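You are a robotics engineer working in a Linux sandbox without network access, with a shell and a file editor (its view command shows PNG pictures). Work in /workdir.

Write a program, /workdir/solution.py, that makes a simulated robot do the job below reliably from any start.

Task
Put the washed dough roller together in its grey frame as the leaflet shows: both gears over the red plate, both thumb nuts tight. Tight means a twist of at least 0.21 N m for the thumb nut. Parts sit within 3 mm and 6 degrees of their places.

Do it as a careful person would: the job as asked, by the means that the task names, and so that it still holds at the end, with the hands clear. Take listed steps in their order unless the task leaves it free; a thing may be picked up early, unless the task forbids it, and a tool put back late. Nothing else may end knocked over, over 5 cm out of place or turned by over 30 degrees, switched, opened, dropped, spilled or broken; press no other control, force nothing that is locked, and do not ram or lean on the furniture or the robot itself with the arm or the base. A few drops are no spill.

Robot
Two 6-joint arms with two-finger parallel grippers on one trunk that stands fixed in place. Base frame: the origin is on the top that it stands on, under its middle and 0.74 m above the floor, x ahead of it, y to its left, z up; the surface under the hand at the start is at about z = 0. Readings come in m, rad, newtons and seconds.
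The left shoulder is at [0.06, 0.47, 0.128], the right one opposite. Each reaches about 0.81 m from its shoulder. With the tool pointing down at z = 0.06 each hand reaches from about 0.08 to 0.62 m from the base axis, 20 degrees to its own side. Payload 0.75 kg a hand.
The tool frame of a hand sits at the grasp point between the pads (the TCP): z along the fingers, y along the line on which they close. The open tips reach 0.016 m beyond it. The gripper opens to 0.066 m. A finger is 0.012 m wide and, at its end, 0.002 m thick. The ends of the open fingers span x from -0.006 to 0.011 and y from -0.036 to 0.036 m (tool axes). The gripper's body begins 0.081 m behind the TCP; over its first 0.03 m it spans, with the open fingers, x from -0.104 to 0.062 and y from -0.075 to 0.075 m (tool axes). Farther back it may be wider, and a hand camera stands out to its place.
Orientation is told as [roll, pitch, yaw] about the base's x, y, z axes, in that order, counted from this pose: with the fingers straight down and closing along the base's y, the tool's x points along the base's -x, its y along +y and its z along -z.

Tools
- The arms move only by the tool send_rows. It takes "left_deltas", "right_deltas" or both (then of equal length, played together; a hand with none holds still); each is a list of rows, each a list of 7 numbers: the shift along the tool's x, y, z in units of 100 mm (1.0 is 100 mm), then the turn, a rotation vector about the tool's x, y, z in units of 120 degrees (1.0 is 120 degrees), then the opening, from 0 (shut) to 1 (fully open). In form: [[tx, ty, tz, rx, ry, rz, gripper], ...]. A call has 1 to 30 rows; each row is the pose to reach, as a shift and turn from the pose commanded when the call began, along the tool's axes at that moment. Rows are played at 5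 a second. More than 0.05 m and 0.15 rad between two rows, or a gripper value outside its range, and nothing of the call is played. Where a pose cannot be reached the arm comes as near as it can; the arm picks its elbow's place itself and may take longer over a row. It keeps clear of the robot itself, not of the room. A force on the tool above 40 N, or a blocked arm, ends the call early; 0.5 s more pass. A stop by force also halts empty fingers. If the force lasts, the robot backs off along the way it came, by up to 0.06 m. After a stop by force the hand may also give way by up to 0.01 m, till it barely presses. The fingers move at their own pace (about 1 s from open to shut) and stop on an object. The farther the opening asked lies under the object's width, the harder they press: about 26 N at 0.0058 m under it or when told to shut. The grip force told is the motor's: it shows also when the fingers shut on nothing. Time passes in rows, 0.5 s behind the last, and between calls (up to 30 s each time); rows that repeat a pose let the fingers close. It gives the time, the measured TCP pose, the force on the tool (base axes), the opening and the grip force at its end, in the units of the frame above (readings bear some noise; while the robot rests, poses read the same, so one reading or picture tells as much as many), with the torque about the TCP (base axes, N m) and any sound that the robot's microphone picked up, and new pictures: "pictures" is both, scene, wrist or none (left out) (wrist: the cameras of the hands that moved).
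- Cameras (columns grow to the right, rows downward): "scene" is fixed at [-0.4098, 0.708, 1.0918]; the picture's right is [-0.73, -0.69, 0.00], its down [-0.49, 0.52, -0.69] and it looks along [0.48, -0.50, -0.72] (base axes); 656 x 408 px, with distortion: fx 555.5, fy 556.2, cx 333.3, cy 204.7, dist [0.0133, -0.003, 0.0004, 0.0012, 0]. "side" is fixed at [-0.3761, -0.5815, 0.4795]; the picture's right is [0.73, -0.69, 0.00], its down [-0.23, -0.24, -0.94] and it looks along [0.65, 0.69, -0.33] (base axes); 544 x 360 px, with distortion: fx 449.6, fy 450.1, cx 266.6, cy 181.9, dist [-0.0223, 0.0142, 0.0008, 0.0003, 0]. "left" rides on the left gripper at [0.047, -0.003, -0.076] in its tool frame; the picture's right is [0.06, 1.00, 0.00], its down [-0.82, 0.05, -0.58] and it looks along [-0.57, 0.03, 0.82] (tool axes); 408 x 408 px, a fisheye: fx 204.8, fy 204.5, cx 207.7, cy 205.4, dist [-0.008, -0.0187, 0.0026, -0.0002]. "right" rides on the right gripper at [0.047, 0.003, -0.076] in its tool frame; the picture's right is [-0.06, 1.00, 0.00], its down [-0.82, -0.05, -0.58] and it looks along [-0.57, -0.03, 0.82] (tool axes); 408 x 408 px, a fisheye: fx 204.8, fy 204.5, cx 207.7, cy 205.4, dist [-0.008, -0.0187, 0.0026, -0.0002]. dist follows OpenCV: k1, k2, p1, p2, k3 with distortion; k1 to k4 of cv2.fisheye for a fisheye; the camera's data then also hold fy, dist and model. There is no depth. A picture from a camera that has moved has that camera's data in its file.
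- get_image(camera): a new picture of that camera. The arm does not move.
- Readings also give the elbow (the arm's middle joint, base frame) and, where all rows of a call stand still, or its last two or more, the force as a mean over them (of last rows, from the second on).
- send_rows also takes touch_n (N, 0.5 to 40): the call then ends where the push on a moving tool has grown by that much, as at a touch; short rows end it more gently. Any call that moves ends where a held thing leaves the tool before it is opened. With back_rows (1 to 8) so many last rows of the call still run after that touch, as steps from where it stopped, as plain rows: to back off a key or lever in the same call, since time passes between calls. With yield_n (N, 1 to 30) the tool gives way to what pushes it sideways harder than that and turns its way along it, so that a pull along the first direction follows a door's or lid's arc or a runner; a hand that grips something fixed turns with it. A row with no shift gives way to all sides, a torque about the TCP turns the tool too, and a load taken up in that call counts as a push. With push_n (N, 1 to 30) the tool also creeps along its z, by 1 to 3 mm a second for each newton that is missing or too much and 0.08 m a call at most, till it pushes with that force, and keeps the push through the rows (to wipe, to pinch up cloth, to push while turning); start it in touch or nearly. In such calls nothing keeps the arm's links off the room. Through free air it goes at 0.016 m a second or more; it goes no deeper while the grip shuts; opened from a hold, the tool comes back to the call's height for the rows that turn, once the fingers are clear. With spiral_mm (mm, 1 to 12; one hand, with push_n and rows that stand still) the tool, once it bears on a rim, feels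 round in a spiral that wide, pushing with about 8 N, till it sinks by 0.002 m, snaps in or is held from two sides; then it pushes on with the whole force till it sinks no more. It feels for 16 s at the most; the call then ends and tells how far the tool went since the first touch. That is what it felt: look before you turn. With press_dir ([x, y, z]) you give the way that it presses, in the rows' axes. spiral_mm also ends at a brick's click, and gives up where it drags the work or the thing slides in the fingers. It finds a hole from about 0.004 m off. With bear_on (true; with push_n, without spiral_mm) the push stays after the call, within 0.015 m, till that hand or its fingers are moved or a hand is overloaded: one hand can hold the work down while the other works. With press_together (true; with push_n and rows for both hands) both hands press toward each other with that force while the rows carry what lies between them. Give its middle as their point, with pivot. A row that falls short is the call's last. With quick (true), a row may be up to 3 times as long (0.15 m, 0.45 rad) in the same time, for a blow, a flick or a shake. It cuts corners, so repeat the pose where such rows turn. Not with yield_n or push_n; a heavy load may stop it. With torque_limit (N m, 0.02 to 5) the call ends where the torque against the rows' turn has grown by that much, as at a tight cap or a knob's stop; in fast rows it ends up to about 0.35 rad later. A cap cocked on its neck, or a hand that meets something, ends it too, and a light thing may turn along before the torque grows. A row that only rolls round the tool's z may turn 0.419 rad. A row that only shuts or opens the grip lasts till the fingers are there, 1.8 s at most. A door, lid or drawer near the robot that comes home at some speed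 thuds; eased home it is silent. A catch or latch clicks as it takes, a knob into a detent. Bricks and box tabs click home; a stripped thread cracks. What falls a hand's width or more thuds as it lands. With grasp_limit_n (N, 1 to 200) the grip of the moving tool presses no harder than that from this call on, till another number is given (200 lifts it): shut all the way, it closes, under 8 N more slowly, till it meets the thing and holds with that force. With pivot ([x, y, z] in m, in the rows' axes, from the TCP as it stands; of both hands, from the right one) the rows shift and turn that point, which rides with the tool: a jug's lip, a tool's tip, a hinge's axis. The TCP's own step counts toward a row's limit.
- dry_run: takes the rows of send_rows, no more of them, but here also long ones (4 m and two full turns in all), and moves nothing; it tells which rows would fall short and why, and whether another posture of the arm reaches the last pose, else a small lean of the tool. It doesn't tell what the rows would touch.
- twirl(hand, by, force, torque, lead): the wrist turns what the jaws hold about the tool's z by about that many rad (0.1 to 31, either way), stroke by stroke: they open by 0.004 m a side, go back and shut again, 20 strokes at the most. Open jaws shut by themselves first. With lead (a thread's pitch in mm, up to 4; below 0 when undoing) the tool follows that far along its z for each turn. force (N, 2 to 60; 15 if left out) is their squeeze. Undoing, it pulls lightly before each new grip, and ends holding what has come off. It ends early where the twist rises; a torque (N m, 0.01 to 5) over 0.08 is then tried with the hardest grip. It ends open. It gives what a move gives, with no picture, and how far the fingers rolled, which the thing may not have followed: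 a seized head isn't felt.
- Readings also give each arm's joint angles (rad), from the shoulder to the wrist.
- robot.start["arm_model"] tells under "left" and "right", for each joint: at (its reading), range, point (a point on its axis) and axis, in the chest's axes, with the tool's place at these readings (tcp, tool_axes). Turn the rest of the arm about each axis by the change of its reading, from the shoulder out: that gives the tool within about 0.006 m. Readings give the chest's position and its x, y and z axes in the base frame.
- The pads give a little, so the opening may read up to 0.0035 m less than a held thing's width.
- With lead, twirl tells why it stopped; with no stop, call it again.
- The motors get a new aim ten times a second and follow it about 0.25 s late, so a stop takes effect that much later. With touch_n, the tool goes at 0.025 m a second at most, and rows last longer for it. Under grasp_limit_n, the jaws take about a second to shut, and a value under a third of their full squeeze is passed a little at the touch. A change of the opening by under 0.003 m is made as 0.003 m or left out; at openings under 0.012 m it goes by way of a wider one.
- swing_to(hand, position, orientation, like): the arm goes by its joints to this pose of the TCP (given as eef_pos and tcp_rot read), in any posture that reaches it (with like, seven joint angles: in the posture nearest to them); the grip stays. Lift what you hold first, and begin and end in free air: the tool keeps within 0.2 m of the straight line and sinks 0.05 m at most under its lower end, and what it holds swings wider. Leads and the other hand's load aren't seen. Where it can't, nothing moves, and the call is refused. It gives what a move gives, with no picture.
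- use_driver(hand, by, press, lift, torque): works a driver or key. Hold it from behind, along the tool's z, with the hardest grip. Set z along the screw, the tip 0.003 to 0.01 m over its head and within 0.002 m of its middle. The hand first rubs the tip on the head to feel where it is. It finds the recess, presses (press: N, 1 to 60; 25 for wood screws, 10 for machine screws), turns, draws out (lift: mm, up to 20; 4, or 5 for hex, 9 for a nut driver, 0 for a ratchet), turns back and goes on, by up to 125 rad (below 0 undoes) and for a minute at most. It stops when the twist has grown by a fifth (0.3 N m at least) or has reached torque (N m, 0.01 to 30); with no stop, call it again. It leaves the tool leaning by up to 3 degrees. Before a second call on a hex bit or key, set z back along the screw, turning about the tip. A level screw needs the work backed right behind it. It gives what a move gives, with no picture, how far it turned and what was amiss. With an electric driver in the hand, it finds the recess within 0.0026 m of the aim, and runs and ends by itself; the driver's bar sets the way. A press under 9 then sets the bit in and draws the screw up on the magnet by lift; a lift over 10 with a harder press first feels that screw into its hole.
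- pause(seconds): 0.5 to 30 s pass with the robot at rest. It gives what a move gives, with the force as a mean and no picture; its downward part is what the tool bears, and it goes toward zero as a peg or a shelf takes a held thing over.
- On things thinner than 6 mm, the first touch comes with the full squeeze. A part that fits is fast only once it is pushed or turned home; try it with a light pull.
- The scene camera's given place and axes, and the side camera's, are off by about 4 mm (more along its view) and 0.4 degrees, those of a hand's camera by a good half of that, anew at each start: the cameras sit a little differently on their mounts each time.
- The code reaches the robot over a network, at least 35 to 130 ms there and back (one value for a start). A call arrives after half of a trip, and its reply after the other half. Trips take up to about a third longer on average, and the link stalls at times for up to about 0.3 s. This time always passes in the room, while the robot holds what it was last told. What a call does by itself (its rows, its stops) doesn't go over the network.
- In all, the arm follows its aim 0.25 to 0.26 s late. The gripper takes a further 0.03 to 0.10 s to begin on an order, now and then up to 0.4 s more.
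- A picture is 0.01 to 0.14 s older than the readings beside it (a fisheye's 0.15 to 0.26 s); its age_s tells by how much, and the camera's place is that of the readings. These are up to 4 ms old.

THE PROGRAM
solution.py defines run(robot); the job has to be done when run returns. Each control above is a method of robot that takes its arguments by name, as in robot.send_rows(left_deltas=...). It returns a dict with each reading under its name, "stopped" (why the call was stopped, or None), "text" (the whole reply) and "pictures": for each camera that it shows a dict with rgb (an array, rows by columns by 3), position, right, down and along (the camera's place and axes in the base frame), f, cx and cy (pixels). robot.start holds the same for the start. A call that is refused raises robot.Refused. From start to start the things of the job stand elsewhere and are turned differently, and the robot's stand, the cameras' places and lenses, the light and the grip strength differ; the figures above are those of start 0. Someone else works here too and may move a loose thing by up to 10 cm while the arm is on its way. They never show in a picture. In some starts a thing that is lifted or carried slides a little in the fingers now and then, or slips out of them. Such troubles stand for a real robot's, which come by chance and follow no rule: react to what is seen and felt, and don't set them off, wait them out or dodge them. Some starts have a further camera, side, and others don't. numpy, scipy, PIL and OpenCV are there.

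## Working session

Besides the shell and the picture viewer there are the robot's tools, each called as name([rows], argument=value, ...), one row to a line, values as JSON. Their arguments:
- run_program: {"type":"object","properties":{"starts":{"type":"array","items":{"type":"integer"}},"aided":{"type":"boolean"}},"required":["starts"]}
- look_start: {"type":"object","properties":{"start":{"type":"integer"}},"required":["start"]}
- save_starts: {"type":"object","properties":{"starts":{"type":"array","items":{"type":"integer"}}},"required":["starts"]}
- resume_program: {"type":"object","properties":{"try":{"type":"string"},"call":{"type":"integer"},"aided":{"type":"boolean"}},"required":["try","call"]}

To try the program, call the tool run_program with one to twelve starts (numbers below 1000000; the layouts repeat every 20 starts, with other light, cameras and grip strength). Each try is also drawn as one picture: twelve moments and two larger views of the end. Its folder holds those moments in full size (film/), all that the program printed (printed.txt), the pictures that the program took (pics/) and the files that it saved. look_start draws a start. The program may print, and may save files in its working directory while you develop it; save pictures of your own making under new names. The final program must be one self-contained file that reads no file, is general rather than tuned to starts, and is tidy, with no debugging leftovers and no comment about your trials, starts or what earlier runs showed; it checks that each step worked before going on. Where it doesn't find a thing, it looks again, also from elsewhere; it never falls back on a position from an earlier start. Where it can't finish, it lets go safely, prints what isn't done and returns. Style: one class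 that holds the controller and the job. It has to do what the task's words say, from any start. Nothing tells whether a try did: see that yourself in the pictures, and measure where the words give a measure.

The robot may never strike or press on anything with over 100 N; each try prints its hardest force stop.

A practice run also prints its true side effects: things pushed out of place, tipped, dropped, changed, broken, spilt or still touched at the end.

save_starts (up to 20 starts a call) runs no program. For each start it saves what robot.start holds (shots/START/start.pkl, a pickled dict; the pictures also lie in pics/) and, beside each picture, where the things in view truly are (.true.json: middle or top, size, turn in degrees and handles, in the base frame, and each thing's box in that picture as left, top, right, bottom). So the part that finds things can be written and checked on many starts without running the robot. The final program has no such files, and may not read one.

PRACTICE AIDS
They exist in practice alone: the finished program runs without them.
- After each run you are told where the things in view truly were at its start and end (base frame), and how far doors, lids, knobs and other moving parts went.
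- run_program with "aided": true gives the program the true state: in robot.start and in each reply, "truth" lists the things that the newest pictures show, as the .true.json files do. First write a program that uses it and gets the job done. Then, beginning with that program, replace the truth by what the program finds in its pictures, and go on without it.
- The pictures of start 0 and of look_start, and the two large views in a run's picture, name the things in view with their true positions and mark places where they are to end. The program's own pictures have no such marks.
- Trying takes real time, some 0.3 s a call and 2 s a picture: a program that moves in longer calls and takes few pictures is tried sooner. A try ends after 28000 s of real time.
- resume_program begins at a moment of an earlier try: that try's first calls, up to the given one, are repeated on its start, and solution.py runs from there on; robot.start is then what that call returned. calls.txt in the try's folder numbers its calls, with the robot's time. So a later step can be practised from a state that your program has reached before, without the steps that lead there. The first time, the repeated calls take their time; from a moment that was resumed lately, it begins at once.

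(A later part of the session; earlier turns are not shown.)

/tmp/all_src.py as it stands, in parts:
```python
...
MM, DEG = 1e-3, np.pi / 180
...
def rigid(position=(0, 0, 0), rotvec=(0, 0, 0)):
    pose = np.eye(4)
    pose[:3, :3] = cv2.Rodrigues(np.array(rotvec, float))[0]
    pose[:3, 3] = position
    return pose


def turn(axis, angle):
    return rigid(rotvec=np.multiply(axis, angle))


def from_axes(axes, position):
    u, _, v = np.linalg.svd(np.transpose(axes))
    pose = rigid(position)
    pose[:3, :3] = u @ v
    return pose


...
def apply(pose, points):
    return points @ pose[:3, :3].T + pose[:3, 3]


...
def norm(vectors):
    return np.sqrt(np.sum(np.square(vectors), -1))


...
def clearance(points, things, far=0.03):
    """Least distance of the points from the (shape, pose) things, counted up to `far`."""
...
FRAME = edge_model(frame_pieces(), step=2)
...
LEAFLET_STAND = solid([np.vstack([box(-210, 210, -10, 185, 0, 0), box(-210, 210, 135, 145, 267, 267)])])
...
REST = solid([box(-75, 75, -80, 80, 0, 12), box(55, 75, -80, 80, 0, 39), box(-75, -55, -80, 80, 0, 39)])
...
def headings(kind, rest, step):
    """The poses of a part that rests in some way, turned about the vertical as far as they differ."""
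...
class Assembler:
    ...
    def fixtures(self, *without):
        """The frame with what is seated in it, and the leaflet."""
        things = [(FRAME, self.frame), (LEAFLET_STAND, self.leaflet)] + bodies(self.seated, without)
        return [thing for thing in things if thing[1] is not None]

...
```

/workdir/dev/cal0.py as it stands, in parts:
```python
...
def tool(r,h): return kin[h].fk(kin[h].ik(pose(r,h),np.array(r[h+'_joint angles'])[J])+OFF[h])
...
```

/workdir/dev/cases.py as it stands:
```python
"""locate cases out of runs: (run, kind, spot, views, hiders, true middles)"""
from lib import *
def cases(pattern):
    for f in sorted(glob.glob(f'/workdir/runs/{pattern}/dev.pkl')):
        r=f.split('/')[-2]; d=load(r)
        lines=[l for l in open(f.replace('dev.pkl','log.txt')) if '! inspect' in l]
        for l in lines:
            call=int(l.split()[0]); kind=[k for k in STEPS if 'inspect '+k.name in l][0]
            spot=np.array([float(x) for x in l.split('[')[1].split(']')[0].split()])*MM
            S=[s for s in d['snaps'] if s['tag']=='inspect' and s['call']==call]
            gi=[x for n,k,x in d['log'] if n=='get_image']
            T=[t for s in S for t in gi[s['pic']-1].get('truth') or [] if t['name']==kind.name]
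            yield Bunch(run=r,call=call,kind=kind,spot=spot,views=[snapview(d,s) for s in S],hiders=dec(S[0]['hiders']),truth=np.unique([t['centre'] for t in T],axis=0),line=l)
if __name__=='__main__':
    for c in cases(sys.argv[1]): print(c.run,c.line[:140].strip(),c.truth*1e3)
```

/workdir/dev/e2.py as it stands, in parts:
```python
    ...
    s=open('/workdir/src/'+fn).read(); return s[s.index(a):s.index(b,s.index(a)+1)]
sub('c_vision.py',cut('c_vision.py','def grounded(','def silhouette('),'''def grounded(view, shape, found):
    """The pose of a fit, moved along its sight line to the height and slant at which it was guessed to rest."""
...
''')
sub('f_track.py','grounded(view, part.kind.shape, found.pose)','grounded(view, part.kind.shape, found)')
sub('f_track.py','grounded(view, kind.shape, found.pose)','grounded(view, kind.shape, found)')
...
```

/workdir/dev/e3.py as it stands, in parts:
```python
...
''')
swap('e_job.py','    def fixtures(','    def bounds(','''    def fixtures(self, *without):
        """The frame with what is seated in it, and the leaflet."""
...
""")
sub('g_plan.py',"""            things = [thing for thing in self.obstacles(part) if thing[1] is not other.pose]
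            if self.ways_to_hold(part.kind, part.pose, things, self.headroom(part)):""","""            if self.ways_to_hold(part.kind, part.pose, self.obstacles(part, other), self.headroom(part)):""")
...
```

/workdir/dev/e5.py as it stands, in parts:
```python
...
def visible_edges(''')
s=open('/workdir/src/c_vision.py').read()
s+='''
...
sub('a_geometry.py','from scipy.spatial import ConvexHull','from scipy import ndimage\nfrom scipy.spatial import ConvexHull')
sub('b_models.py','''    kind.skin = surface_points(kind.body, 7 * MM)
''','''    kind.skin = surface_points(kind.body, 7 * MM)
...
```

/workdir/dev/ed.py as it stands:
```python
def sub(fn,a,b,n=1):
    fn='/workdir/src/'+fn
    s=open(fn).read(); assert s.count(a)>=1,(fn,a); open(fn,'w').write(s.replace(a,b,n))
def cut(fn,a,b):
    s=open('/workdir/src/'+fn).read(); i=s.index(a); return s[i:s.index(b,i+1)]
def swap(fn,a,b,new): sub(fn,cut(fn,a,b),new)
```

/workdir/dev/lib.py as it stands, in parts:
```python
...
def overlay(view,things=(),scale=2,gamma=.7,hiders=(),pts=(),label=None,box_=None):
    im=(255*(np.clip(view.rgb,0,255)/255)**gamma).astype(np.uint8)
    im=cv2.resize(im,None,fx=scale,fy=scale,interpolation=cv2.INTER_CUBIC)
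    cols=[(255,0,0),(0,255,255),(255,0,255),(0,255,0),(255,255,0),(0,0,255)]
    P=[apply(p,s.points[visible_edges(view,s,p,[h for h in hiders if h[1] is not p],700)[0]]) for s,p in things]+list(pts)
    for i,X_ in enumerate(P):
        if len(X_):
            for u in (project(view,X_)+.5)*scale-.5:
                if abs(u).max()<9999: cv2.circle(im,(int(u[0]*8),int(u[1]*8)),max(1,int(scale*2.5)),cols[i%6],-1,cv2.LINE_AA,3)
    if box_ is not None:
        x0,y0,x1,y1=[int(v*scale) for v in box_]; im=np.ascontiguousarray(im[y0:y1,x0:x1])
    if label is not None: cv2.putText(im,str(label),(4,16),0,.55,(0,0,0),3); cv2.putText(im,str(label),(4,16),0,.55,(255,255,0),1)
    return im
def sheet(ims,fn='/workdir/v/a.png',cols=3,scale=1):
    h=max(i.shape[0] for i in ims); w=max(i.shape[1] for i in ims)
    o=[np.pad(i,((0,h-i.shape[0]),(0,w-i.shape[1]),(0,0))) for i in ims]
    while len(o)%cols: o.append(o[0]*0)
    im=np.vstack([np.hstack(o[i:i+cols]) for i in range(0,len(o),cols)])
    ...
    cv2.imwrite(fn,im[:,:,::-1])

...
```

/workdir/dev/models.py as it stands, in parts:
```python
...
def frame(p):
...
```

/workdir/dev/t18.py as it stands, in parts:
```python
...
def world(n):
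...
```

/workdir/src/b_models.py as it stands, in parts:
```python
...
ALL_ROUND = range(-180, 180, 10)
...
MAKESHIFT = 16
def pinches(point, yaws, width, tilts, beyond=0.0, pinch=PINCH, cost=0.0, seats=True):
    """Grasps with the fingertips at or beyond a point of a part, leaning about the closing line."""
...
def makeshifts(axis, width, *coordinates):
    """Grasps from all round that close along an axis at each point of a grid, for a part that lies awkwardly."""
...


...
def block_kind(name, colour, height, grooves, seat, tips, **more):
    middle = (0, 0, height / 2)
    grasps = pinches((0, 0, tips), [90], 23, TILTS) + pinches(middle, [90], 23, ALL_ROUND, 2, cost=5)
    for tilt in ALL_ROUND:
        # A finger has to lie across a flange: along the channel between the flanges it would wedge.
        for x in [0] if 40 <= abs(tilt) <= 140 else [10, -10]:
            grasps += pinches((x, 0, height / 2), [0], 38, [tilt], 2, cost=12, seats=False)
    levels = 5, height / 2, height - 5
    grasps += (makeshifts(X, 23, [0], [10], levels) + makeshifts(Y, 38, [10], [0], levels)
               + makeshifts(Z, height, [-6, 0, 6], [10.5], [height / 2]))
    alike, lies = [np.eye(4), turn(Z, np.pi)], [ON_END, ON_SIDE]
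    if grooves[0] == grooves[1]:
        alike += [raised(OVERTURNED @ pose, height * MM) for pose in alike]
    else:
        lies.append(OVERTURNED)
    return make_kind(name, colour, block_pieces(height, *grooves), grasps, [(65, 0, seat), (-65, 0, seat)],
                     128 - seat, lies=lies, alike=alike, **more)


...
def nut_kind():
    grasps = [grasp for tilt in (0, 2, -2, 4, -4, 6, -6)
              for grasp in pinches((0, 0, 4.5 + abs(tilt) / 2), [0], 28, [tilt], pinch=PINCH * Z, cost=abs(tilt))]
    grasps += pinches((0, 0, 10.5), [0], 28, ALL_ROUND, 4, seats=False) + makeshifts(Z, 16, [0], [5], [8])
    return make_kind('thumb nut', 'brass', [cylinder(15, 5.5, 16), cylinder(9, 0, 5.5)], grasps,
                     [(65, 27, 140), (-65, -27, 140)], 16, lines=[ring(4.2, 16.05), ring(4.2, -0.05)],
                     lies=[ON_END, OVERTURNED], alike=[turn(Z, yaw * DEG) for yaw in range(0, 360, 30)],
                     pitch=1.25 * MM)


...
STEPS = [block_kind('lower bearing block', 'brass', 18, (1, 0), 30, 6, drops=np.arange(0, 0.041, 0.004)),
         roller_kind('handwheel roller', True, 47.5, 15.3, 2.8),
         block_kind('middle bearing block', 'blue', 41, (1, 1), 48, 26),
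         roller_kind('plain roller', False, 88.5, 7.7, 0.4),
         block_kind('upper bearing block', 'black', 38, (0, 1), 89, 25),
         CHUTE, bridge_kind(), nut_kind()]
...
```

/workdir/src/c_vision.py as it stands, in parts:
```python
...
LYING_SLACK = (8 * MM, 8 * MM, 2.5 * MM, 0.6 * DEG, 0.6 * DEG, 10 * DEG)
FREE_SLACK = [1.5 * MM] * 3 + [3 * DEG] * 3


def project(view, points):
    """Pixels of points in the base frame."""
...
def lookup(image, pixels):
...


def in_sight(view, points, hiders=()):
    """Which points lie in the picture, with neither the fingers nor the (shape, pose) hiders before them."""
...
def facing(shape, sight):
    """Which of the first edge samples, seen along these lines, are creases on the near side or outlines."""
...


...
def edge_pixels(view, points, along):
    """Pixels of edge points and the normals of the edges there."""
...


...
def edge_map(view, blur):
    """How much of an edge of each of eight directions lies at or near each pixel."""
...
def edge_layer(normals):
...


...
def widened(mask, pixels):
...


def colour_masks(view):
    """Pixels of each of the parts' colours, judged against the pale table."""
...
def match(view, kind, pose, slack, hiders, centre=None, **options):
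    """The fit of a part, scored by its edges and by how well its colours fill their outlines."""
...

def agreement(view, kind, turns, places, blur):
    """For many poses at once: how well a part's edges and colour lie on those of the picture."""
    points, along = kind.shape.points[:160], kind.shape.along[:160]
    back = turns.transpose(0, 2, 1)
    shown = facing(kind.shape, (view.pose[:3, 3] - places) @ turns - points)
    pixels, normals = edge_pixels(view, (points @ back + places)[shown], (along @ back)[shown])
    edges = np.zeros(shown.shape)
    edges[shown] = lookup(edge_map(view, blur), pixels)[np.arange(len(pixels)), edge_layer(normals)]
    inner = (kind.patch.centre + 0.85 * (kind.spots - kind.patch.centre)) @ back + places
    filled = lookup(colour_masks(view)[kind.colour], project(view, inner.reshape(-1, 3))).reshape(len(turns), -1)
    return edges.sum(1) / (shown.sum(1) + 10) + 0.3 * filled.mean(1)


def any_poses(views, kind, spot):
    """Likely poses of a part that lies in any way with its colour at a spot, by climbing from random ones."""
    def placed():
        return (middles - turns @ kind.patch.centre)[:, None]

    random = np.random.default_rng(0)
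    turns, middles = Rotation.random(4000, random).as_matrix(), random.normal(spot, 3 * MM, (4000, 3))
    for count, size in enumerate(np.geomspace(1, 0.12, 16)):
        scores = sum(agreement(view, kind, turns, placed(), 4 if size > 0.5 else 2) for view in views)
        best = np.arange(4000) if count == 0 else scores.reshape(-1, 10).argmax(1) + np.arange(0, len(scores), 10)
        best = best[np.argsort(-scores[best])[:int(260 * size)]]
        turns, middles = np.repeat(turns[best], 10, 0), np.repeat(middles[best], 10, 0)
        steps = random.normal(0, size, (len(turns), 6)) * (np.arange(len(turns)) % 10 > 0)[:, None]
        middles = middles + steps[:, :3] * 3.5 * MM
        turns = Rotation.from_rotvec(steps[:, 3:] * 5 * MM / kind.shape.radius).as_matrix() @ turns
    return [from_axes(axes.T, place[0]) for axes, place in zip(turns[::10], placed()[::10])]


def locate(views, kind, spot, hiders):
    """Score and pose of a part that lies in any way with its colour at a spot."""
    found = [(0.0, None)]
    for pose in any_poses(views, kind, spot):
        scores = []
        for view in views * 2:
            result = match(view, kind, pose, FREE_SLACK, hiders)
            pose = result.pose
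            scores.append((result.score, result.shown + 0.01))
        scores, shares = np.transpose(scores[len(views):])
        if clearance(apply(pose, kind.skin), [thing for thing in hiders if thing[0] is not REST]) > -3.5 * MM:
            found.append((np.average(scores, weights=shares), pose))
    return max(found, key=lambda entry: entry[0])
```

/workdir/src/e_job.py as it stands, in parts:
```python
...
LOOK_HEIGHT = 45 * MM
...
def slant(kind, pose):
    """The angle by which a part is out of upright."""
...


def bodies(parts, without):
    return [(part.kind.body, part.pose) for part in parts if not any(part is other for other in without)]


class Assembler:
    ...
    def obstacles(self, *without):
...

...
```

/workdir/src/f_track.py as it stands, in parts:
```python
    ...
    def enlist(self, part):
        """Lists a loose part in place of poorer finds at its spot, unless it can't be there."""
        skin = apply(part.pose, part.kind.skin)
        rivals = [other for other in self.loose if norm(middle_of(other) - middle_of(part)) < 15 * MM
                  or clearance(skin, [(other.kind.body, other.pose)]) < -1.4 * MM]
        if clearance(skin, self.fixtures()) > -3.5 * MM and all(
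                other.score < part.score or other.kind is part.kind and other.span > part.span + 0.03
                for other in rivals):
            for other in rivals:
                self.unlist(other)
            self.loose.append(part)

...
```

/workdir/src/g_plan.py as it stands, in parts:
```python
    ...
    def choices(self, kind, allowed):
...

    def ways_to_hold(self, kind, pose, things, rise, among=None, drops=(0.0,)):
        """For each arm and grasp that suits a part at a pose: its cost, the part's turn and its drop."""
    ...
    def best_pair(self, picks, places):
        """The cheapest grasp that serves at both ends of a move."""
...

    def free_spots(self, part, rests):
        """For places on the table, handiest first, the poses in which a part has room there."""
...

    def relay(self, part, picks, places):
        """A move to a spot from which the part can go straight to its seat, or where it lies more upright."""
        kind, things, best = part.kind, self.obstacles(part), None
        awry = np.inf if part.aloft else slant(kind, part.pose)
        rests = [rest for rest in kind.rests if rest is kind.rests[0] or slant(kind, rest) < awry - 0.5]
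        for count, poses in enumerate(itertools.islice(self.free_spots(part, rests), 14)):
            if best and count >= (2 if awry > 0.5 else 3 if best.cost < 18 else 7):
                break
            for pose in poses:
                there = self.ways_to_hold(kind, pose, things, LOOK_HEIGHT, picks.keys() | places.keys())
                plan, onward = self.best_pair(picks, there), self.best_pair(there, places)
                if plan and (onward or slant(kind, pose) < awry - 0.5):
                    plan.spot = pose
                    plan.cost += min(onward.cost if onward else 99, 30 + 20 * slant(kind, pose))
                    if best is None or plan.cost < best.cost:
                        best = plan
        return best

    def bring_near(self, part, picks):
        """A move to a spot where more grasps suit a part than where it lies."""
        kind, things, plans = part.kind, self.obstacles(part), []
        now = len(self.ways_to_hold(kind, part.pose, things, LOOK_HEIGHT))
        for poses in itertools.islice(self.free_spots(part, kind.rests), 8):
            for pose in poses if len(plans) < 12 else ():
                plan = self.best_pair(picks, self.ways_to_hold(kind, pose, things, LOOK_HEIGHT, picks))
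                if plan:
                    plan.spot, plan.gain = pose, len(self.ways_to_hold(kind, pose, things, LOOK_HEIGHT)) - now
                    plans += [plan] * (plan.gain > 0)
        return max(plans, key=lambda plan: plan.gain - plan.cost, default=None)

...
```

View /workdir/v/a.png

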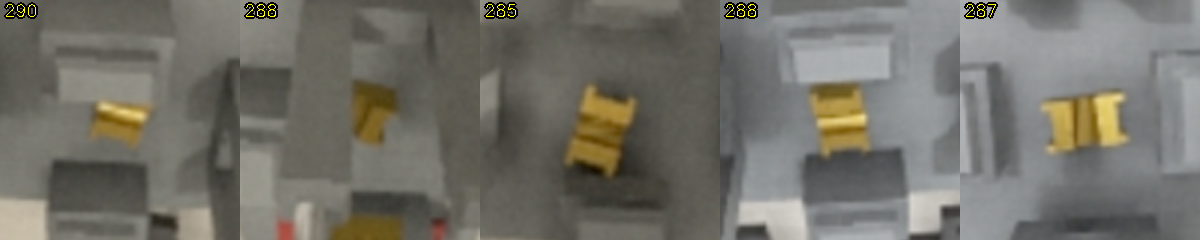

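```bash
cd /workdir/dev && cp -r ../src src_020 && cat > p1.py <<'E'
from ed import *
swap('c_vision.py','def agreement(','\n\n\ndef locate(','''def agreement(view, kind, turns, places, blur):
    """For many poses at once: how well a part's edges and colour lie on those of the picture."""
    count = 160 if kind.handwheel is None else 400
    points, along, back = kind.shape.points[:count], kind.shape.along[:count], turns.transpose(0, 2, 1)
    shown = facing(kind.shape, (view.pose[:3, 3] - places) @ turns - points)
    pixels, normals = edge_pixels(view, (points @ back + places)[shown], (along @ back)[shown])
    edges = np.zeros(shown.shape)
    edges[shown] = lookup(edge_map(view, blur), pixels)[np.arange(len(pixels)), edge_layer(normals)]
    inner = (kind.patch.centre + 0.85 * (kind.spots - kind.patch.centre)) @ back + places
    filled = lookup(colour_masks(view)[kind.colour], project(view, inner.reshape(-1, 3))).reshape(len(turns), -1)
    return edges.sum(1) / (shown.sum(1) + 10) + 0.3 * filled.mean(1)


def any_poses(views, kind, spot, flat):
    """Likely poses of a part that lies flat, or in any way, with its colour at a spot, by climbing from random ones."""
    def placed():
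        return (middles - turns @ kind.patch.centre)[:, None]

    random = np.random.default_rng(0)
    turns, middles = Rotation.random(4000, random).as_matrix(), random.normal(spot, 3 * MM, (4000, 3))
    if flat:
        turns = np.array([turn(Z, yaw) @ random.choice(kind.rests) for yaw in random.uniform(0, 7, 4000)])[:, :3, :3]
    for count, size in enumerate(np.geomspace(1, 0.12, 16)):
        scores = sum(agreement(view, kind, turns, placed(), 4 if size > 0.5 else 2) for view in views)
        best = np.arange(4000) if count == 0 else scores.reshape(-1, 10).argmax(1) + np.arange(0, len(scores), 10)
        best = best[np.argsort(-scores[best])[:int(260 * size)]]
        turns, middles = np.repeat(turns[best], 10, 0), np.repeat(middles[best], 10, 0)
        steps = random.normal(0, size, (len(turns), 6)) * (np.arange(len(turns)) % 10 > 0)[:, None]
        middles = middles + steps[:, :3] * 3.5 * MM
        turns = Rotation.from_rotvec(steps[:, 3:] * (Z if flat else 1) * 5 * MM / kind.shape.radius).as_matrix() @ turns
    return [from_axes(axes.T, place[0]) for axes, place in zip(turns[::10], placed()[::10])]''')
s=open('/workdir/src/c_vision.py').read(); i=s.index('def locate(')
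s=s[:i]+'''def locate(views, kind, spot, hiders):
    """Score and pose of a part that lies in any way with its colour at a spot. Lying flat is the likelier way."""
    found = [(0.0, None)]
    for flat, slack in ((True, FLAT_SLACK), (False, FREE_SLACK)):
        for pose in any_poses(views, kind, spot, flat):
            scores = []
            for view in views * 2:
                result = match(view, kind, pose, slack, hiders)
                pose = result.pose
                scores.append((result.score, result.shown + 0.01))
            scores, shares = np.transpose(scores[len(views):])
            if has_room(kind, pose, hiders):
                found.append((np.average(scores, weights=shares) + 0.03 * flat, pose))
    return max(found, key=lambda entry: entry[0])
'''
s=s.replace('''def agreement(''','''def has_room(kind, pose, things):
    """Whether a part can lie at a pose among things, of which the rest and the leaflet are modelled generously."""
    skin = apply(pose, kind.skin)
    return all(clearance(skin, [(shape, place)]) > (-16 if shape is LEAFLET_STAND else -3.5) * MM
               for shape, place in things if shape is not REST) and skin[:, 2].min() > -8 * MM


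def agreement(''')
s=s.replace("FREE_SLACK = [1.5 * MM] * 3 + [3 * DEG] * 3\n","FLAT_SLACK = [1.5 * MM] * 3 + [0.1 * DEG] * 2 + [3 * DEG]\nFREE_SLACK = [1.5 * MM] * 3 + [3 * DEG] * 3\n")
open('/workdir/src/c_vision.py','w').write(s)
sub('f_track.py',"if clearance(skin, self.fixtures()) > -3.5 * MM and all(","if has_room(part.kind, part.pose, self.fixtures()) and all(")
E
python p1.py && cat > t41.py <<'E'
from cases import *
rng=np.random.default_rng(1); n=int(sys.argv[2]) if len(sys.argv)>2 else 1
for c in cases(sys.argv[1]):
    for k in range(n):
        t=time.time(); sc,pose=locate(c.views,c.kind,c.spot+rng.normal(0,2e-3,3)*(k>0),c.hiders)
        e=None if pose is None or not len(c.truth) else min((apply(pose,c.kind.shape.centre)-t_ for t_ in c.truth),key=norm)*1e3
        print(c.run,c.call,c.kind.name[:8],len(c.views),'%.2f'%sc,e,None if pose is None else pose[2,:3],'%.0fs'%(time.time()-t),flush=True)
E
(python t41.py '02[12]_*' 6 > /tmp/o1 &) ; python t41.py '01[89]_*'; sleep 20; cat /tmp/o1
```

```text
018_start101 176 lower be 4 0.77 None [-0. -0. -1.] 14s
018_start115 362 bridge b 4 0.42 [  3.17 -23.68 -14.48] [ 0.  0.  1.] 22s
018_start115 373 bridge b 4 0.27 [ 217.53   71.19   79.46] [-0.96 -0.12  0.26] 21s
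018_start115 384 bridge b 4 0.23 [ 190.35 -693.59   24.83] [ 0.45 -0.   -0.89] 18s
018_start115 391 bridge b 3 0.32 [ 525.72 -359.73   58.39] [-0.45  0.46  0.76] 13s
018_start119 198 middle b 4 0.73 [ 3.39  3.08  0.95] [-1. -0. -0.] 18s
018_start119 234 middle b 4 0.74 [ 4.12  2.22  0.22] [-1. -0. -0.] 18s
019_start0 162 handwhee 5 0.69 [ 3.55 -0.38 -0.66] [-0.03 -0.72 -0.69] 35s
019_start1 491 dough ch 4 0.72 None [ 0.05  0.93  0.37] 21s
019_start6 150 lower be 3 0.59 [-4.01 -2.1   6.85] [-0.02 -0.84 -0.54] 11s
019_start6 185 lower be 3 0.60 [-4.13 -2.08  7.01] [-0.01 -0.84 -0.54] 11s
019_start6 220 lower be 3 0.59 [-4.24 -2.04  7.7 ] [ 0.02  0.84 -0.53] 11s
019_start7 93 lower be 2 0.64 [ 9.12  6.05 -0.53] [ 0.  1. -0.] 7s
019_start7 126 lower be 2 0.67 [-2.54  6.2   7.86] [ 0.  1. -0.] 7s
019_start7 159 lower be 2 0.66 [-2.48  6.26  6.82] [ 0.  1. -0.] 7s
021_start10 292 plain ro 5 0.70 [-0.37  0.36 -0.37] [-0.44  0.76  0.48] 34s
021_start10 292 plain ro 5 0.70 [-0.38  0.25 -0.16] [-0.44  0.77  0.45] 34s
021_start10 292 plain ro 5 0.70 [-0.6   0.91 -0.38] [-0.46 -0.86  0.25] 34s
021_start10 292 plain ro 5 0.70 [-0.33  0.79 -1.09] [-0.44  0.71  0.56] 34s
021_start10 292 plain ro 5 0.70 [-0.52  0.28 -0.3 ] [-0.44  0.03  0.9 ] 34s
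021_start10 292 plain ro 5 0.70 [-0.55  0.02  0.2 ] [-0.45 -0.89 -0.07] 34s
022_start3 242 plain ro 3 0.79 [-0.64  4.49 -2.55] [ 0.01 -0.    1.  ] 19s
022_start3 242 plain ro 3 0.79 [-0.64  4.49 -2.56] [ 0.01 -0.    1.  ] 19s
```

```bash
cd /workdir/dev && cat > t40.py <<'E'
from cases import *
ims=[]
for c in cases('019_start[67]'):
    if c.call not in (150,93): continue
    sc,pose=locate(c.views,c.kind,c.spot,c.hiders); k=c.kind
    T=min(c.truth,key=lambda t:norm(t-c.spot))
    P=[rigid(T-Z*.009,Z*a*DEG) for a in range(0,180,5)]
    S=sum(agreement(v,k,np.array(P)[:,:3,:3],np.array(P)[:,None,:3,3],2) for v in c.views); tp=P[S.argmax()]
    print('agree true',S.max(),'found',sum(agreement(v,k,pose[None,:3,:3],pose[None,None,:3,3],2) for v in c.views))
    for name,p in (('true',tp),('found',pose)):
        for v in c.views*2:
            r=match(v,k,p,FLAT_SLACK,c.hiders); p=r.pose
            print(name,'q %.2f f %.2f s %.2f shown %.2f area %d'%(r.quality,r.filled,r.score,r.shown,r.area),(apply(p,k.shape.centre)-T)*1e3,has_room(k,p,c.hiders))
    for v in c.views:
        u=project(v,c.spot[None])[0]; b=(u[0]-25,u[1]-25,u[0]+25,u[1]+25)
        ims.append(overlay(v,[(k.shape,tp),(FRAME,[h for h in c.hiders if h[0] is FRAME][0][1])],5,box_=b,hiders=c.hiders))
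        v2=Bunch(**vars(v)); v2.rgb=np.dstack([colour_masks(v)['brass']*255.]*3); ims.append(overlay(v2,[(k.shape,pose)],5,box_=b,hiders=c.hiders))
sheet(ims[::2]+ims[1::2],cols=5)
E
sed -i 's/max(1,int(scale\*2.5))/min(7,max(1,int(scale*2.5)))/' lib.py; python t40.py
```

```text
agree true 1.042972940405087 found [ 1.17]
true q 0.46 f 0.28 s 0.26 shown 0.63 area 557 [ 0.67  0.35 -1.94] True
true q 0.42 f 0.43 s 0.30 shown 0.54 area 494 [ 2.36  0.08 -0.53] True
true q 0.52 f 0.55 s 0.44 shown 0.78 area 463 [ 4.08  0.31 -0.19] True
true q 0.46 f 0.32 s 0.28 shown 0.84 area 547 [ 6.57 -0.05  0.6 ] True
true q 0.41 f 0.41 s 0.29 shown 0.63 area 509 [ 3.18  0.45 -0.04] True
true q 0.51 f 0.55 s 0.43 shown 1.00 area 466 [ 4.21  0.12  0.43] True
found q 0.52 f 0.49 s 0.41 shown 0.51 area 351 [-3.25 -4.26  7.71] True
found q 0.53 f 0.36 s 0.35 shown 0.40 area 520 [-3.68 -2.85  6.88] True
found q 0.73 f 0.90 s 0.73 shown 0.94 area 472 [-4.22 -2.19  5.92] True
found q 0.52 f 0.49 s 0.41 shown 0.50 area 353 [-2.99 -4.28  7.4 ] True
found q 0.53 f 0.36 s 0.35 shown 0.40 area 518 [-3.66 -3.01  6.65] True
found q 0.73 f 0.90 s 0.73 shown 0.94 area 471 [-4.25 -2.2   5.74] True
agree true 0.9287313532453091 found [ 1.1]
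true q 0.72 f 0.69 s 0.71 shown 0.78 area 486 [ 1.93  3.07  1.87] True
true q 0.78 f 0.80 s 0.78 shown 1.00 area 474 [ 2.85  3.6   2.65] True
true q 0.73 f 0.69 s 0.72 shown 0.78 area 484 [ 1.93  3.12  2.09] True
true q 0.78 f 0.80 s 0.78 shown 1.00 area 474 [ 2.86  3.62  2.82] True
found q 0.55 f 0.67 s 0.53 shown 0.84 area 395 [ 8.42  5.66 -1.3 ] True
found q 0.68 f 0.80 s 0.68 shown 0.89 area 290 [ 9.12  6.09 -1.  ] True
found q 0.54 f 0.68 s 0.53 shown 0.84 area 394 [ 8.55  5.48 -1.56] True
found q 0.67 f 0.80 s 0.67 shown 0.89 area 290 [ 9.06  6.04 -1.36] True
```

View /workdir/v/a.png

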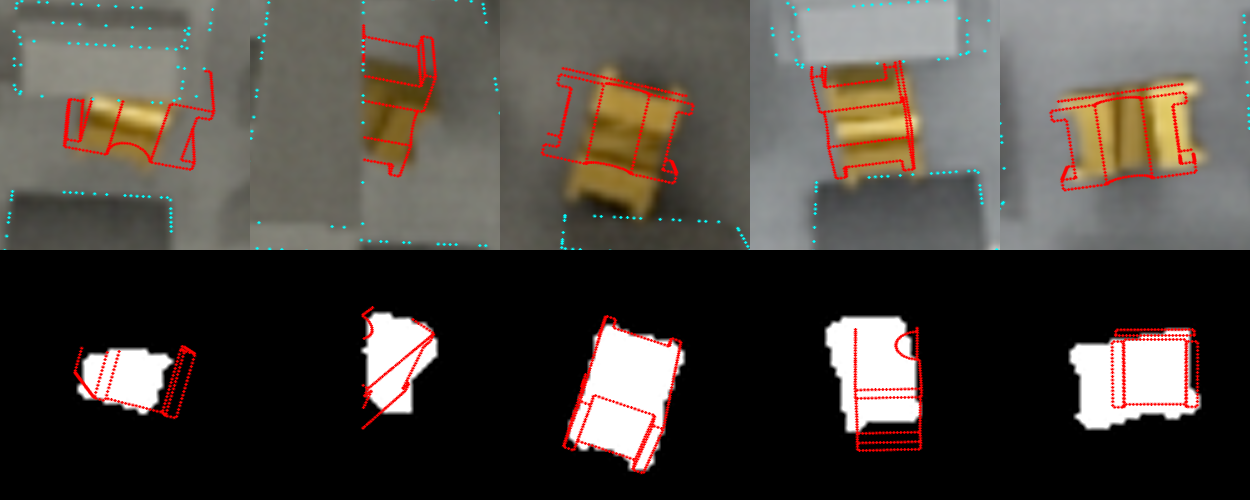

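```bash
cd /workdir/dev && cat > p2.py <<'E'
from ed import *
s=open('/workdir/src/c_vision.py').read(); i=s.index('def agreement(')
s=s[:i]+'''def blank_covered(view, spot, reach, hiders):
    """Takes the pixels out of a view in which the surroundings of a spot are hidden."""
    steps = np.arange(-reach, reach, 1.5 * MM)
    points = spot + np.stack(np.meshgrid(steps, steps, [0]), -1).reshape(-1, 3)
    points = points[lookup(view.usable, project(view, points))]
    columns, rows = np.rint(project(view, points[~in_sight(view, points, hiders)])).astype(int).T
    covered = np.zeros_like(view.usable)
    covered[rows, columns] = True
    colour_masks(view)
    view.free = view.free & ~widened(covered, 1)


def agreement(view, kind, turns, places, blur):
    """For many poses at once: how well a part's edges and colour lie on those of the picture."""
    count = 160 if kind.handwheel is None else 400
    points, along, back = kind.shape.points[:count], kind.shape.along[:count], turns.transpose(0, 2, 1)
    shown = facing(kind.shape, (view.pose[:3, 3] - places) @ turns - points)
    pixels, normals = edge_pixels(view, (points @ back + places)[shown], (along @ back)[shown])
    strengths = lookup(edge_map(view, blur), pixels)[np.arange(len(pixels)), edge_layer(normals)]
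    edges = np.zeros(shown.shape)
    edges[shown] = np.where(lookup(view.free, pixels), strengths, 0.1)
    inner = (kind.patch.centre + 0.85 * (kind.spots - kind.patch.centre)) @ back + places
    pixels = project(view, inner.reshape(-1, 3)).reshape(len(turns), -1, 2)
    filled = np.where(lookup(view.free, pixels), lookup(colour_masks(view)[kind.colour], pixels), 0.8)
    return edges.sum(1) / (shown.sum(1) + 10) + 0.3 * filled.mean(1)


def any_poses(views, kind, spot, flat):
    """Likely poses of a part that lies flat, or in any way, with its colour at a spot, by climbing from many."""
    def placed():
        return (middles - turns @ kind.patch.centre)[:, None]

    random, brood = np.random.default_rng(0), 40 if flat else 1
    turns = Rotation.random(4000, random).as_matrix()
    if flat:
        turns = np.repeat([pose[:3, :3] for rest in kind.rests for pose in headings(kind, rest, 10)], brood, 0)
    middles = random.normal(spot - Z * 3 * MM, 4 * MM, (len(turns), 3))
    for size in np.geomspace(1, 0.12, 16):
        scores = sum(agreement(view, kind, turns, placed(), 4 if size > 0.5 and not flat else 2) for view in views)
        best = scores.reshape(-1, brood).argmax(1) + np.arange(0, len(scores), brood)
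        best, brood = best[np.argsort(-scores[best])[:int(260 * size)]], 10
        turns, middles = np.repeat(turns[best], brood, 0), np.repeat(middles[best], brood, 0)
        steps = random.normal(0, size, (len(turns), 6)) * (np.arange(len(turns)) % brood > 0)[:, None]
        middles = middles + steps[:, :3] * 3.5 * MM
        turns = Rotation.from_rotvec(steps[:, 3:] * (Z if flat else 5) * MM / kind.shape.radius).as_matrix() @ turns
    return [from_axes(axes.T, place[0]) for axes, place in zip(turns[::brood], placed()[::brood])]


def locate(views, kind, spot, hiders):
    """Score and pose of a part that lies in any way with its colour at a spot. Lying flat is the likelier way."""
    found = [(0.0, None)]
    for view in views:
        blank_covered(view, spot, 1.6 * kind.patch.radius, [thing for thing in hiders if thing[0] is FRAME])
    for flat, slack in ((True, FLAT_SLACK), (False, FREE_SLACK)):
        for pose in any_poses(views, kind, spot, flat):
            scores = []
            for view in views * 2:
                result = match(view, kind, pose, slack, hiders)
                pose = result.pose
                scores.append((result.score, result.shown * min(1, result.area / 50) + 0.05))
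            scores, shares = np.transpose(scores[len(views):])
            if has_room(kind, pose, hiders):
                found.append((np.average(scores, weights=shares) + 0.03 * flat, pose))
    return max(found, key=lambda entry: entry[0])
'''
open('/workdir/src/c_vision.py','w').write(s)
E
python p2.py; (python t41.py '02[12]_*' 4 > /tmp/o1 &) ; python t41.py '01[89]_*'; sleep 20; cat /tmp/o1
```

```text
018_start101 176 lower be 4 0.80 None [-0.  0. -1.] 18s
018_start115 362 bridge b 4 0.39 [ -9.22 -38.72  -4.15] [ 0.  0. -1.] 21s
018_start115 373 bridge b 4 0.29 [ 201.84   64.3    92.98] [-1.   -0.01 -0.06] 20s
018_start115 384 bridge b 4 0.23 [ 163.98 -696.43   -6.65] [ 0.  0. -1.] 16s
018_start115 391 bridge b 3 0.33 [ 549.19 -364.45   43.19] [-0.12 -0.62  0.78] 12s
018_start119 198 middle b 4 0.73 [ 3.41  3.05  0.92] [-1. -0. -0.] 17s
018_start119 234 middle b 4 0.74 [ 4.14  2.18  0.19] [-1. -0. -0.] 16s
019_start0 162 handwhee 5 0.71 [ 3.38 -0.09 -0.45] [-0.03  0.21 -0.98] 30s
019_start1 491 dough ch 4 0.72 None [ 0.05  0.93  0.37] 19s
019_start6 150 lower be 3 0.81 [-4.49 -2.19  0.04] [-0.  0.  1.] 10s
019_start6 185 lower be 3 0.81 [-4.51 -2.17 -0.02] [-0.  0.  1.] 10s
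019_start6 220 lower be 3 0.82 [-4.72 -1.98  0.07] [ 0.  0.  1.] 10s
019_start7 93 lower be 2 0.80 [ 2.67  3.13 -0.15] [ 0.  0. -1.] 7s
019_start7 126 lower be 2 0.81 [ 2.84  3.18 -0.17] [ 0.  0. -1.] 7s
019_start7 159 lower be 2 0.78 [ 2.86  3.76  3.8 ] [-0.  0.  1.] 7s
021_start10 292 plain ro 5 0.70 [-0.5  -0.05  0.09] [-0.45 -0.89 -0.01] 34s
021_start10 292 plain ro 5 0.70 [-0.51  0.18  0.05] [-0.45 -0.89 -0.02] 31s
021_start10 292 plain ro 5 0.70 [-0.45  0.16 -0.15] [-0.45 -0.89  0.  ] 30s
021_start10 292 plain ro 5 0.70 [-0.59  0.99 -0.42] [-0.46 -0.86  0.23] 30s
022_start3 242 plain ro 3 0.79 [-0.63  4.46 -2.51] [ 0.01 -0.    1.  ] 15s
022_start3 242 plain ro 3 0.79 [-0.63  4.46 -2.51] [ 0.01 -0.    1.  ] 15s
022_start3 242 plain ro 3 0.79 [-0.63  4.46 -2.52] [ 0.01 -0.    1.  ] 15s
022_start3 242 plain ro 3 0.79 [-0.63  4.42 -2.48] [ 0.01 -0.    1.  ] 15s
022_start3 242 plain ro 3 0.79 [-0.64  4.5  -2.56] [ 0.01 -0.    1.  ] 29s
```

```bash
cd /workdir/dev && grep -n "lumps\|inspect\|SLIP" ../runs/018_start115/log.txt | cut -c1-260 | head -5; cat > t40.py <<'E'
from cases import *
ims=[];ims2=[]
for c in cases('018_start115'):
    if c.call not in (362,): continue
    for v in c.views:
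        ims.append(overlay(v,[],.75,pts=[c.spot[None]+np.random.randn(50,3)*1e-3]))
        v2=Bunch(**vars(v)); v2.rgb=np.dstack([colour_masks(v)['black']*255.]*3); ims2.append(overlay(v2,[],.75))
sheet(ims+ims2,cols=4)
E
python t40.py
```

```text
231:323 p72 SLIP bridge bar [322.2 -33.7 177.9]
249:353 p86   lumps [(1638, ([ 131.6, -430.6, 65.1])), (916, ([321.8, -58.1, 122.6])), (781, ([ 370.8, 71.5, 101.7])), (744, ([ 328.8, -710.5, 27.5])), (640, ([ 667.9, -376.6, 72.8]))]
254:362 p90   lumps [(656, ([ 227.1, 62.3, 137.1])), (80, ([264.4, -88.4, 22.3])), (47, ([ 301.7, 73.2, 154.8])), (47, ([379.5, -89.6, 23.6])), (30, ([ 249.7, 146.4, 105.3]))]
255:362 p90 ! inspect bridge bar [321.8 -58.1 122.6] 4 0.0 False
260:373 p94   lumps [(144, ([ 111.7, 11.4, 17.1])), (25, ([ 373.9, 20.1, 15.9])), (12, ([340. , -19.5, 19. ])), (8, ([ 330.4, 82. , 47.9])), (7, ([200., -12., 95.]))]
```

View /workdir/v/a.png

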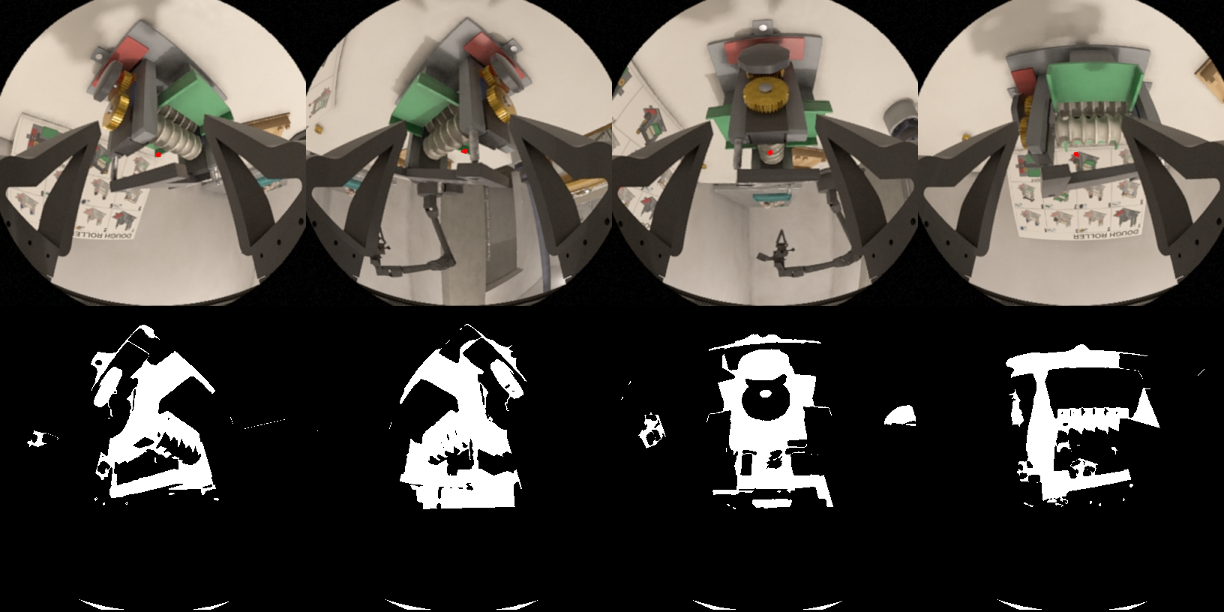

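```bash
cd /workdir/dev && cat > p3.py <<'E'
from ed import *
sub('c_vision.py',"    middles = random.normal(spot - Z * 3 * MM, 4 * MM, (len(turns), 3))\n",
"    middles = random.normal(spot, kind.patch.radius * (0.25 if kind.colour == 'black' else 0.17), (len(turns), 3))\n")
# look-ahead when a part is turned upright in several moves
swap('g_plan.py','    def relay(','    def bring_near(','''    def awkwardness(self, kind, pose, ways):
        """The cost of a pose from which a part can't go to its seat: its slant, and the trouble of righting it."""
        righting = [way.cost + 10 * (1 + way.grasp.tool[2, 2]) for way in ways.values() if from_above(way.grasp)]
        return 30 + 30 * slant(kind, pose) + min(righting + [30]) * (slant(kind, pose) > 0.5)

    def relay(self, part, picks, places):
        """A move to a spot from which the part can go straight to its seat, or where it lies less awkwardly."""
        kind, things, best, awry = part.kind, self.obstacles(part), None, slant(part.kind, part.pose)
        now = np.inf if part.aloft else self.awkwardness(kind, part.pose, picks)
        rests = [rest for rest in kind.rests if part.aloft or slant(kind, rest) < awry + 0.5]
        among = picks.keys() | places.keys() | self.choices(kind, lambda grasp: awry > 0.5 and from_above(grasp))
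        for count, poses in enumerate(itertools.islice(self.free_spots(part, rests), 14)):
            if best and count >= (3 if best.cost < 18 + 30 * awry else 7):
                break
            for pose in poses:
                plan = self.best_pair(picks, self.ways_to_hold(kind, pose, things, LOOK_HEIGHT, picks))
                if plan and (best is None or plan.cost < best.cost):
                    there = self.ways_to_hold(kind, pose, things, LOOK_HEIGHT, among)
                    onward, then = self.best_pair(there, places), self.awkwardness(kind, pose, there)
                    plan.spot, plan.cost = pose, plan.cost + (min(onward.cost, then) if onward else then)
                    if (onward or then < now - 8) and (best is None or plan.cost < best.cost):
                        best = plan
        return best

''')
sub('e_job.py','def bodies(','''def from_above(grasp):
    """Whether a grasp serves to stand its part upright on the table."""
    return grasp.tool[2, 2] < -0.6 and grasp.cost < MAKESHIFT


def bodies(''')
sub('b_models.py',"    grasps += pinches((0, 0, 10.5), [0], 28, ALL_ROUND, 4, seats=False) + makeshifts(Z, 16, [0], [5], [8])\n",
"""    for tilt in ALL_ROUND:
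        level, beyond = (10.5, 4) if abs(tilt) < 60 else (10.5, 7) if abs(tilt) < 120 else (8.5, 2)
        grasps += pinches((0, 0, level), [0], 28, [tilt], beyond, seats=False)
    grasps += makeshifts(Z, 16, [0], [5], [8])
""")
E
python p3.py; cat t18.py | head -30; cat > t42.py <<'E'
"""chains of plans for a part lying in any rest at a random place on the table"""
from lib import *
import lib, t18
lib.log=lambda *a:None
rng=np.random.default_rng(int(sys.argv[2])); ki=int(sys.argv[1]); k=STEPS[ki]; names=[q.name for q in STEPS]
for n in rng.permutation(20)[:int(sys.argv[3])]:
    job=t18.world(n); job.loose=[p for p in job.loose if names.index(p.kind.name)>ki]
    for q in STEPS[:ki]:
        for s in q.seats: job.seated.append(Bunch(kind=q,pose=job.frame@s,seat=s))
    if len(k.seats)>1: s=k.seats[rng.integers(2)]; job.seated.append(Bunch(kind=k,pose=job.frame@s,seat=s))
    while True:
        ri=rng.integers(len(k.rests)>1,len(k.rests)); pose=rigid(job.frame[:3,3]+[rng.uniform(-.2,.15),rng.uniform(-.3,.3),0])@turn(Z,rng.uniform(0,7))@k.rests[ri]
        if clearance(apply(pose,k.skin),job.obstacles())>0: break
    part=Bunch(kind=k,pose=pose,score=.7,span=0,aloft=False); job.loose.append(part); out=[]; t=time.time()
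    for step in range(7):
        plan=job.plan(k)
        if not plan: out.append('FAIL'); break
        if plan.spot is None: out.append('seat %.0f'%plan.cost); break
        out.append('%s%s(%.0f,%.0f)s%.0f c%.0f'%('' if plan.part is part else 'OTHER ', 'push' if plan.pick.grasp is None else plan.pick.arm.name[0],*plan.spot[:2,3]*1e3,slant(plan.part.kind,plan.spot)/DEG,plan.cost)); plan.part.pose=plan.spot
    print(n,np.round(pose[:2,3]*1e3),'s%.0f'%(slant(k,pose)/DEG),' > '.join(out),'%.0fs'%(time.time()-t),flush=True)
E
python t41.py 018_start115 | head -1 & python t42.py 7 0 14; wait
```

```text
from lib import *
FR=pickle.load(open('frames.pkl','rb'))
def world(n):
    st=shot(n)
    class R: start=st
    job=Assembler(R()); f=FR[n]
    f=f[:2,3] if np.ndim(f)==2 else f[:2]
    f=[min((.22,.27,.32),key=lambda v:abs(v-f[0])),min((-.08,-.03,.02,.07),key=lambda v:abs(v-f[1]))]
    job.frame=rigid([f[0],f[1],0],[0,0,-np.pi/2]); job.leaflet=rigid([f[0]+.21,f[1]+.01,0],[0,0,-np.pi/2])
    for t in truth(n):
        if 'leaflet' in t['name']: job.leaflet=rigid([*t['centre'][:2],0],Z*t['yaw']*DEG)@rigid(-Y*.0945)
        if 'rest' in t['name']: job.rest=rigid([*t['centre'][:2],0],Z*t['yaw']*DEG)
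        for k in STEPS:
            if k.name==t['name']: job.loose.append(Bunch(kind=k,pose=rigid(t['centre'],Z*t['yaw']*DEG)@rigid(-k.shape.centre),score=1,aloft=False))
    return job
if __name__=='__main__':
  import lib
  lib.log=lambda *a:None
  for n in map(int,sys.argv[1:]):
    job=world(n); out=[]; t=time.time()
    for k in STEPS:
        o=[]
        for i in range(6):
            if not job.wanting(k): break
            p=job.plan(k)
            if not p: o.append('NONE' if any(q.kind is k for q in job.loose) else '?'); break
            o.append('%s%s%d/%d'%('r' if p.spot is not None else '',p.pick.arm.name[0].upper(),p.pick.cost,p.place.cost))
            if p.spot is not None: p.part.pose=p.spot; continue
            job.loose=[q for q in job.loose if q is not p.part]; p.part.pose=job.frame@p.seat; p.part.seat=p.seat; job.seated.append(p.part)
        out.append(' '.join(o))
018_start115 362 bridge b 4 0.53 [ -1.27 -21.26   2.9 ] [-0.2   0.04 -0.98] 19s
4 [ 268. -213.] s90 r(140,0)s0 c17 > seat 14 41s
19 [ 469.  309.] s180 l(136,67)s90 c90 > r(140,-60)s0 c12 > seat 1 64s
6 [ 431.  330.] s180 l(144,-53)s90 c90 > r(140,0)s0 c24 > seat 14 58s
2 [432. -94.] s180 r(136,-67)s90 c89 > l(140,60)s0 c20 > seat 14 58s
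13 [ 411.  192.] s90 l(140,60)s0 c6 > seat 1 38s
16 [ 40. -78.] s180 r(92,-180)s90 c84 > r(360,0)s0 c6 > seat 2 41s
3 [299. -92.] s180 r(92,-140)s90 c84 > r(100,-140)s0 c5 > seat 3 49s
11 [ 189. -176.] s180 r(136,-67)s90 c89 > l(140,60)s0 c7 > seat 1 59s
10 [ 305. -260.] s180 r(104,93)s90 c85 > l(120,0)s0 c6 > seat 1 57s
Still running in the background as job /tmp/bash_jobs.1000/38afe463d1b3 (pid 2730).Traceback (most recent call last):
  File "/workdir/dev/t41.py", line 7, in <module>
    print(c.run,c.call,c.kind.name[:8],len(c.views),'%.2f'%sc,e,None if pose is None else pose[2,:3],'%.0fs'%(time.time()-t),flush=True)
    ~~~~~^^^^^^^^^^^^^^^^^^^^^^^^^^^^^^^^^^^^^^^^^^^^^^^^^^^^^^^^^^^^^^^^^^^^^^^^^^^^^^^^^^^^^^^^^^^^^^^^^^^^^^^^^^^^^^^^^^^^^^^^^^^^^^^
BrokenPipeError: [Errno 32] Broken pipe
Exception ignored on flushing sys.stdout:
BrokenPipeError: [Errno 32] Broken pipe
```

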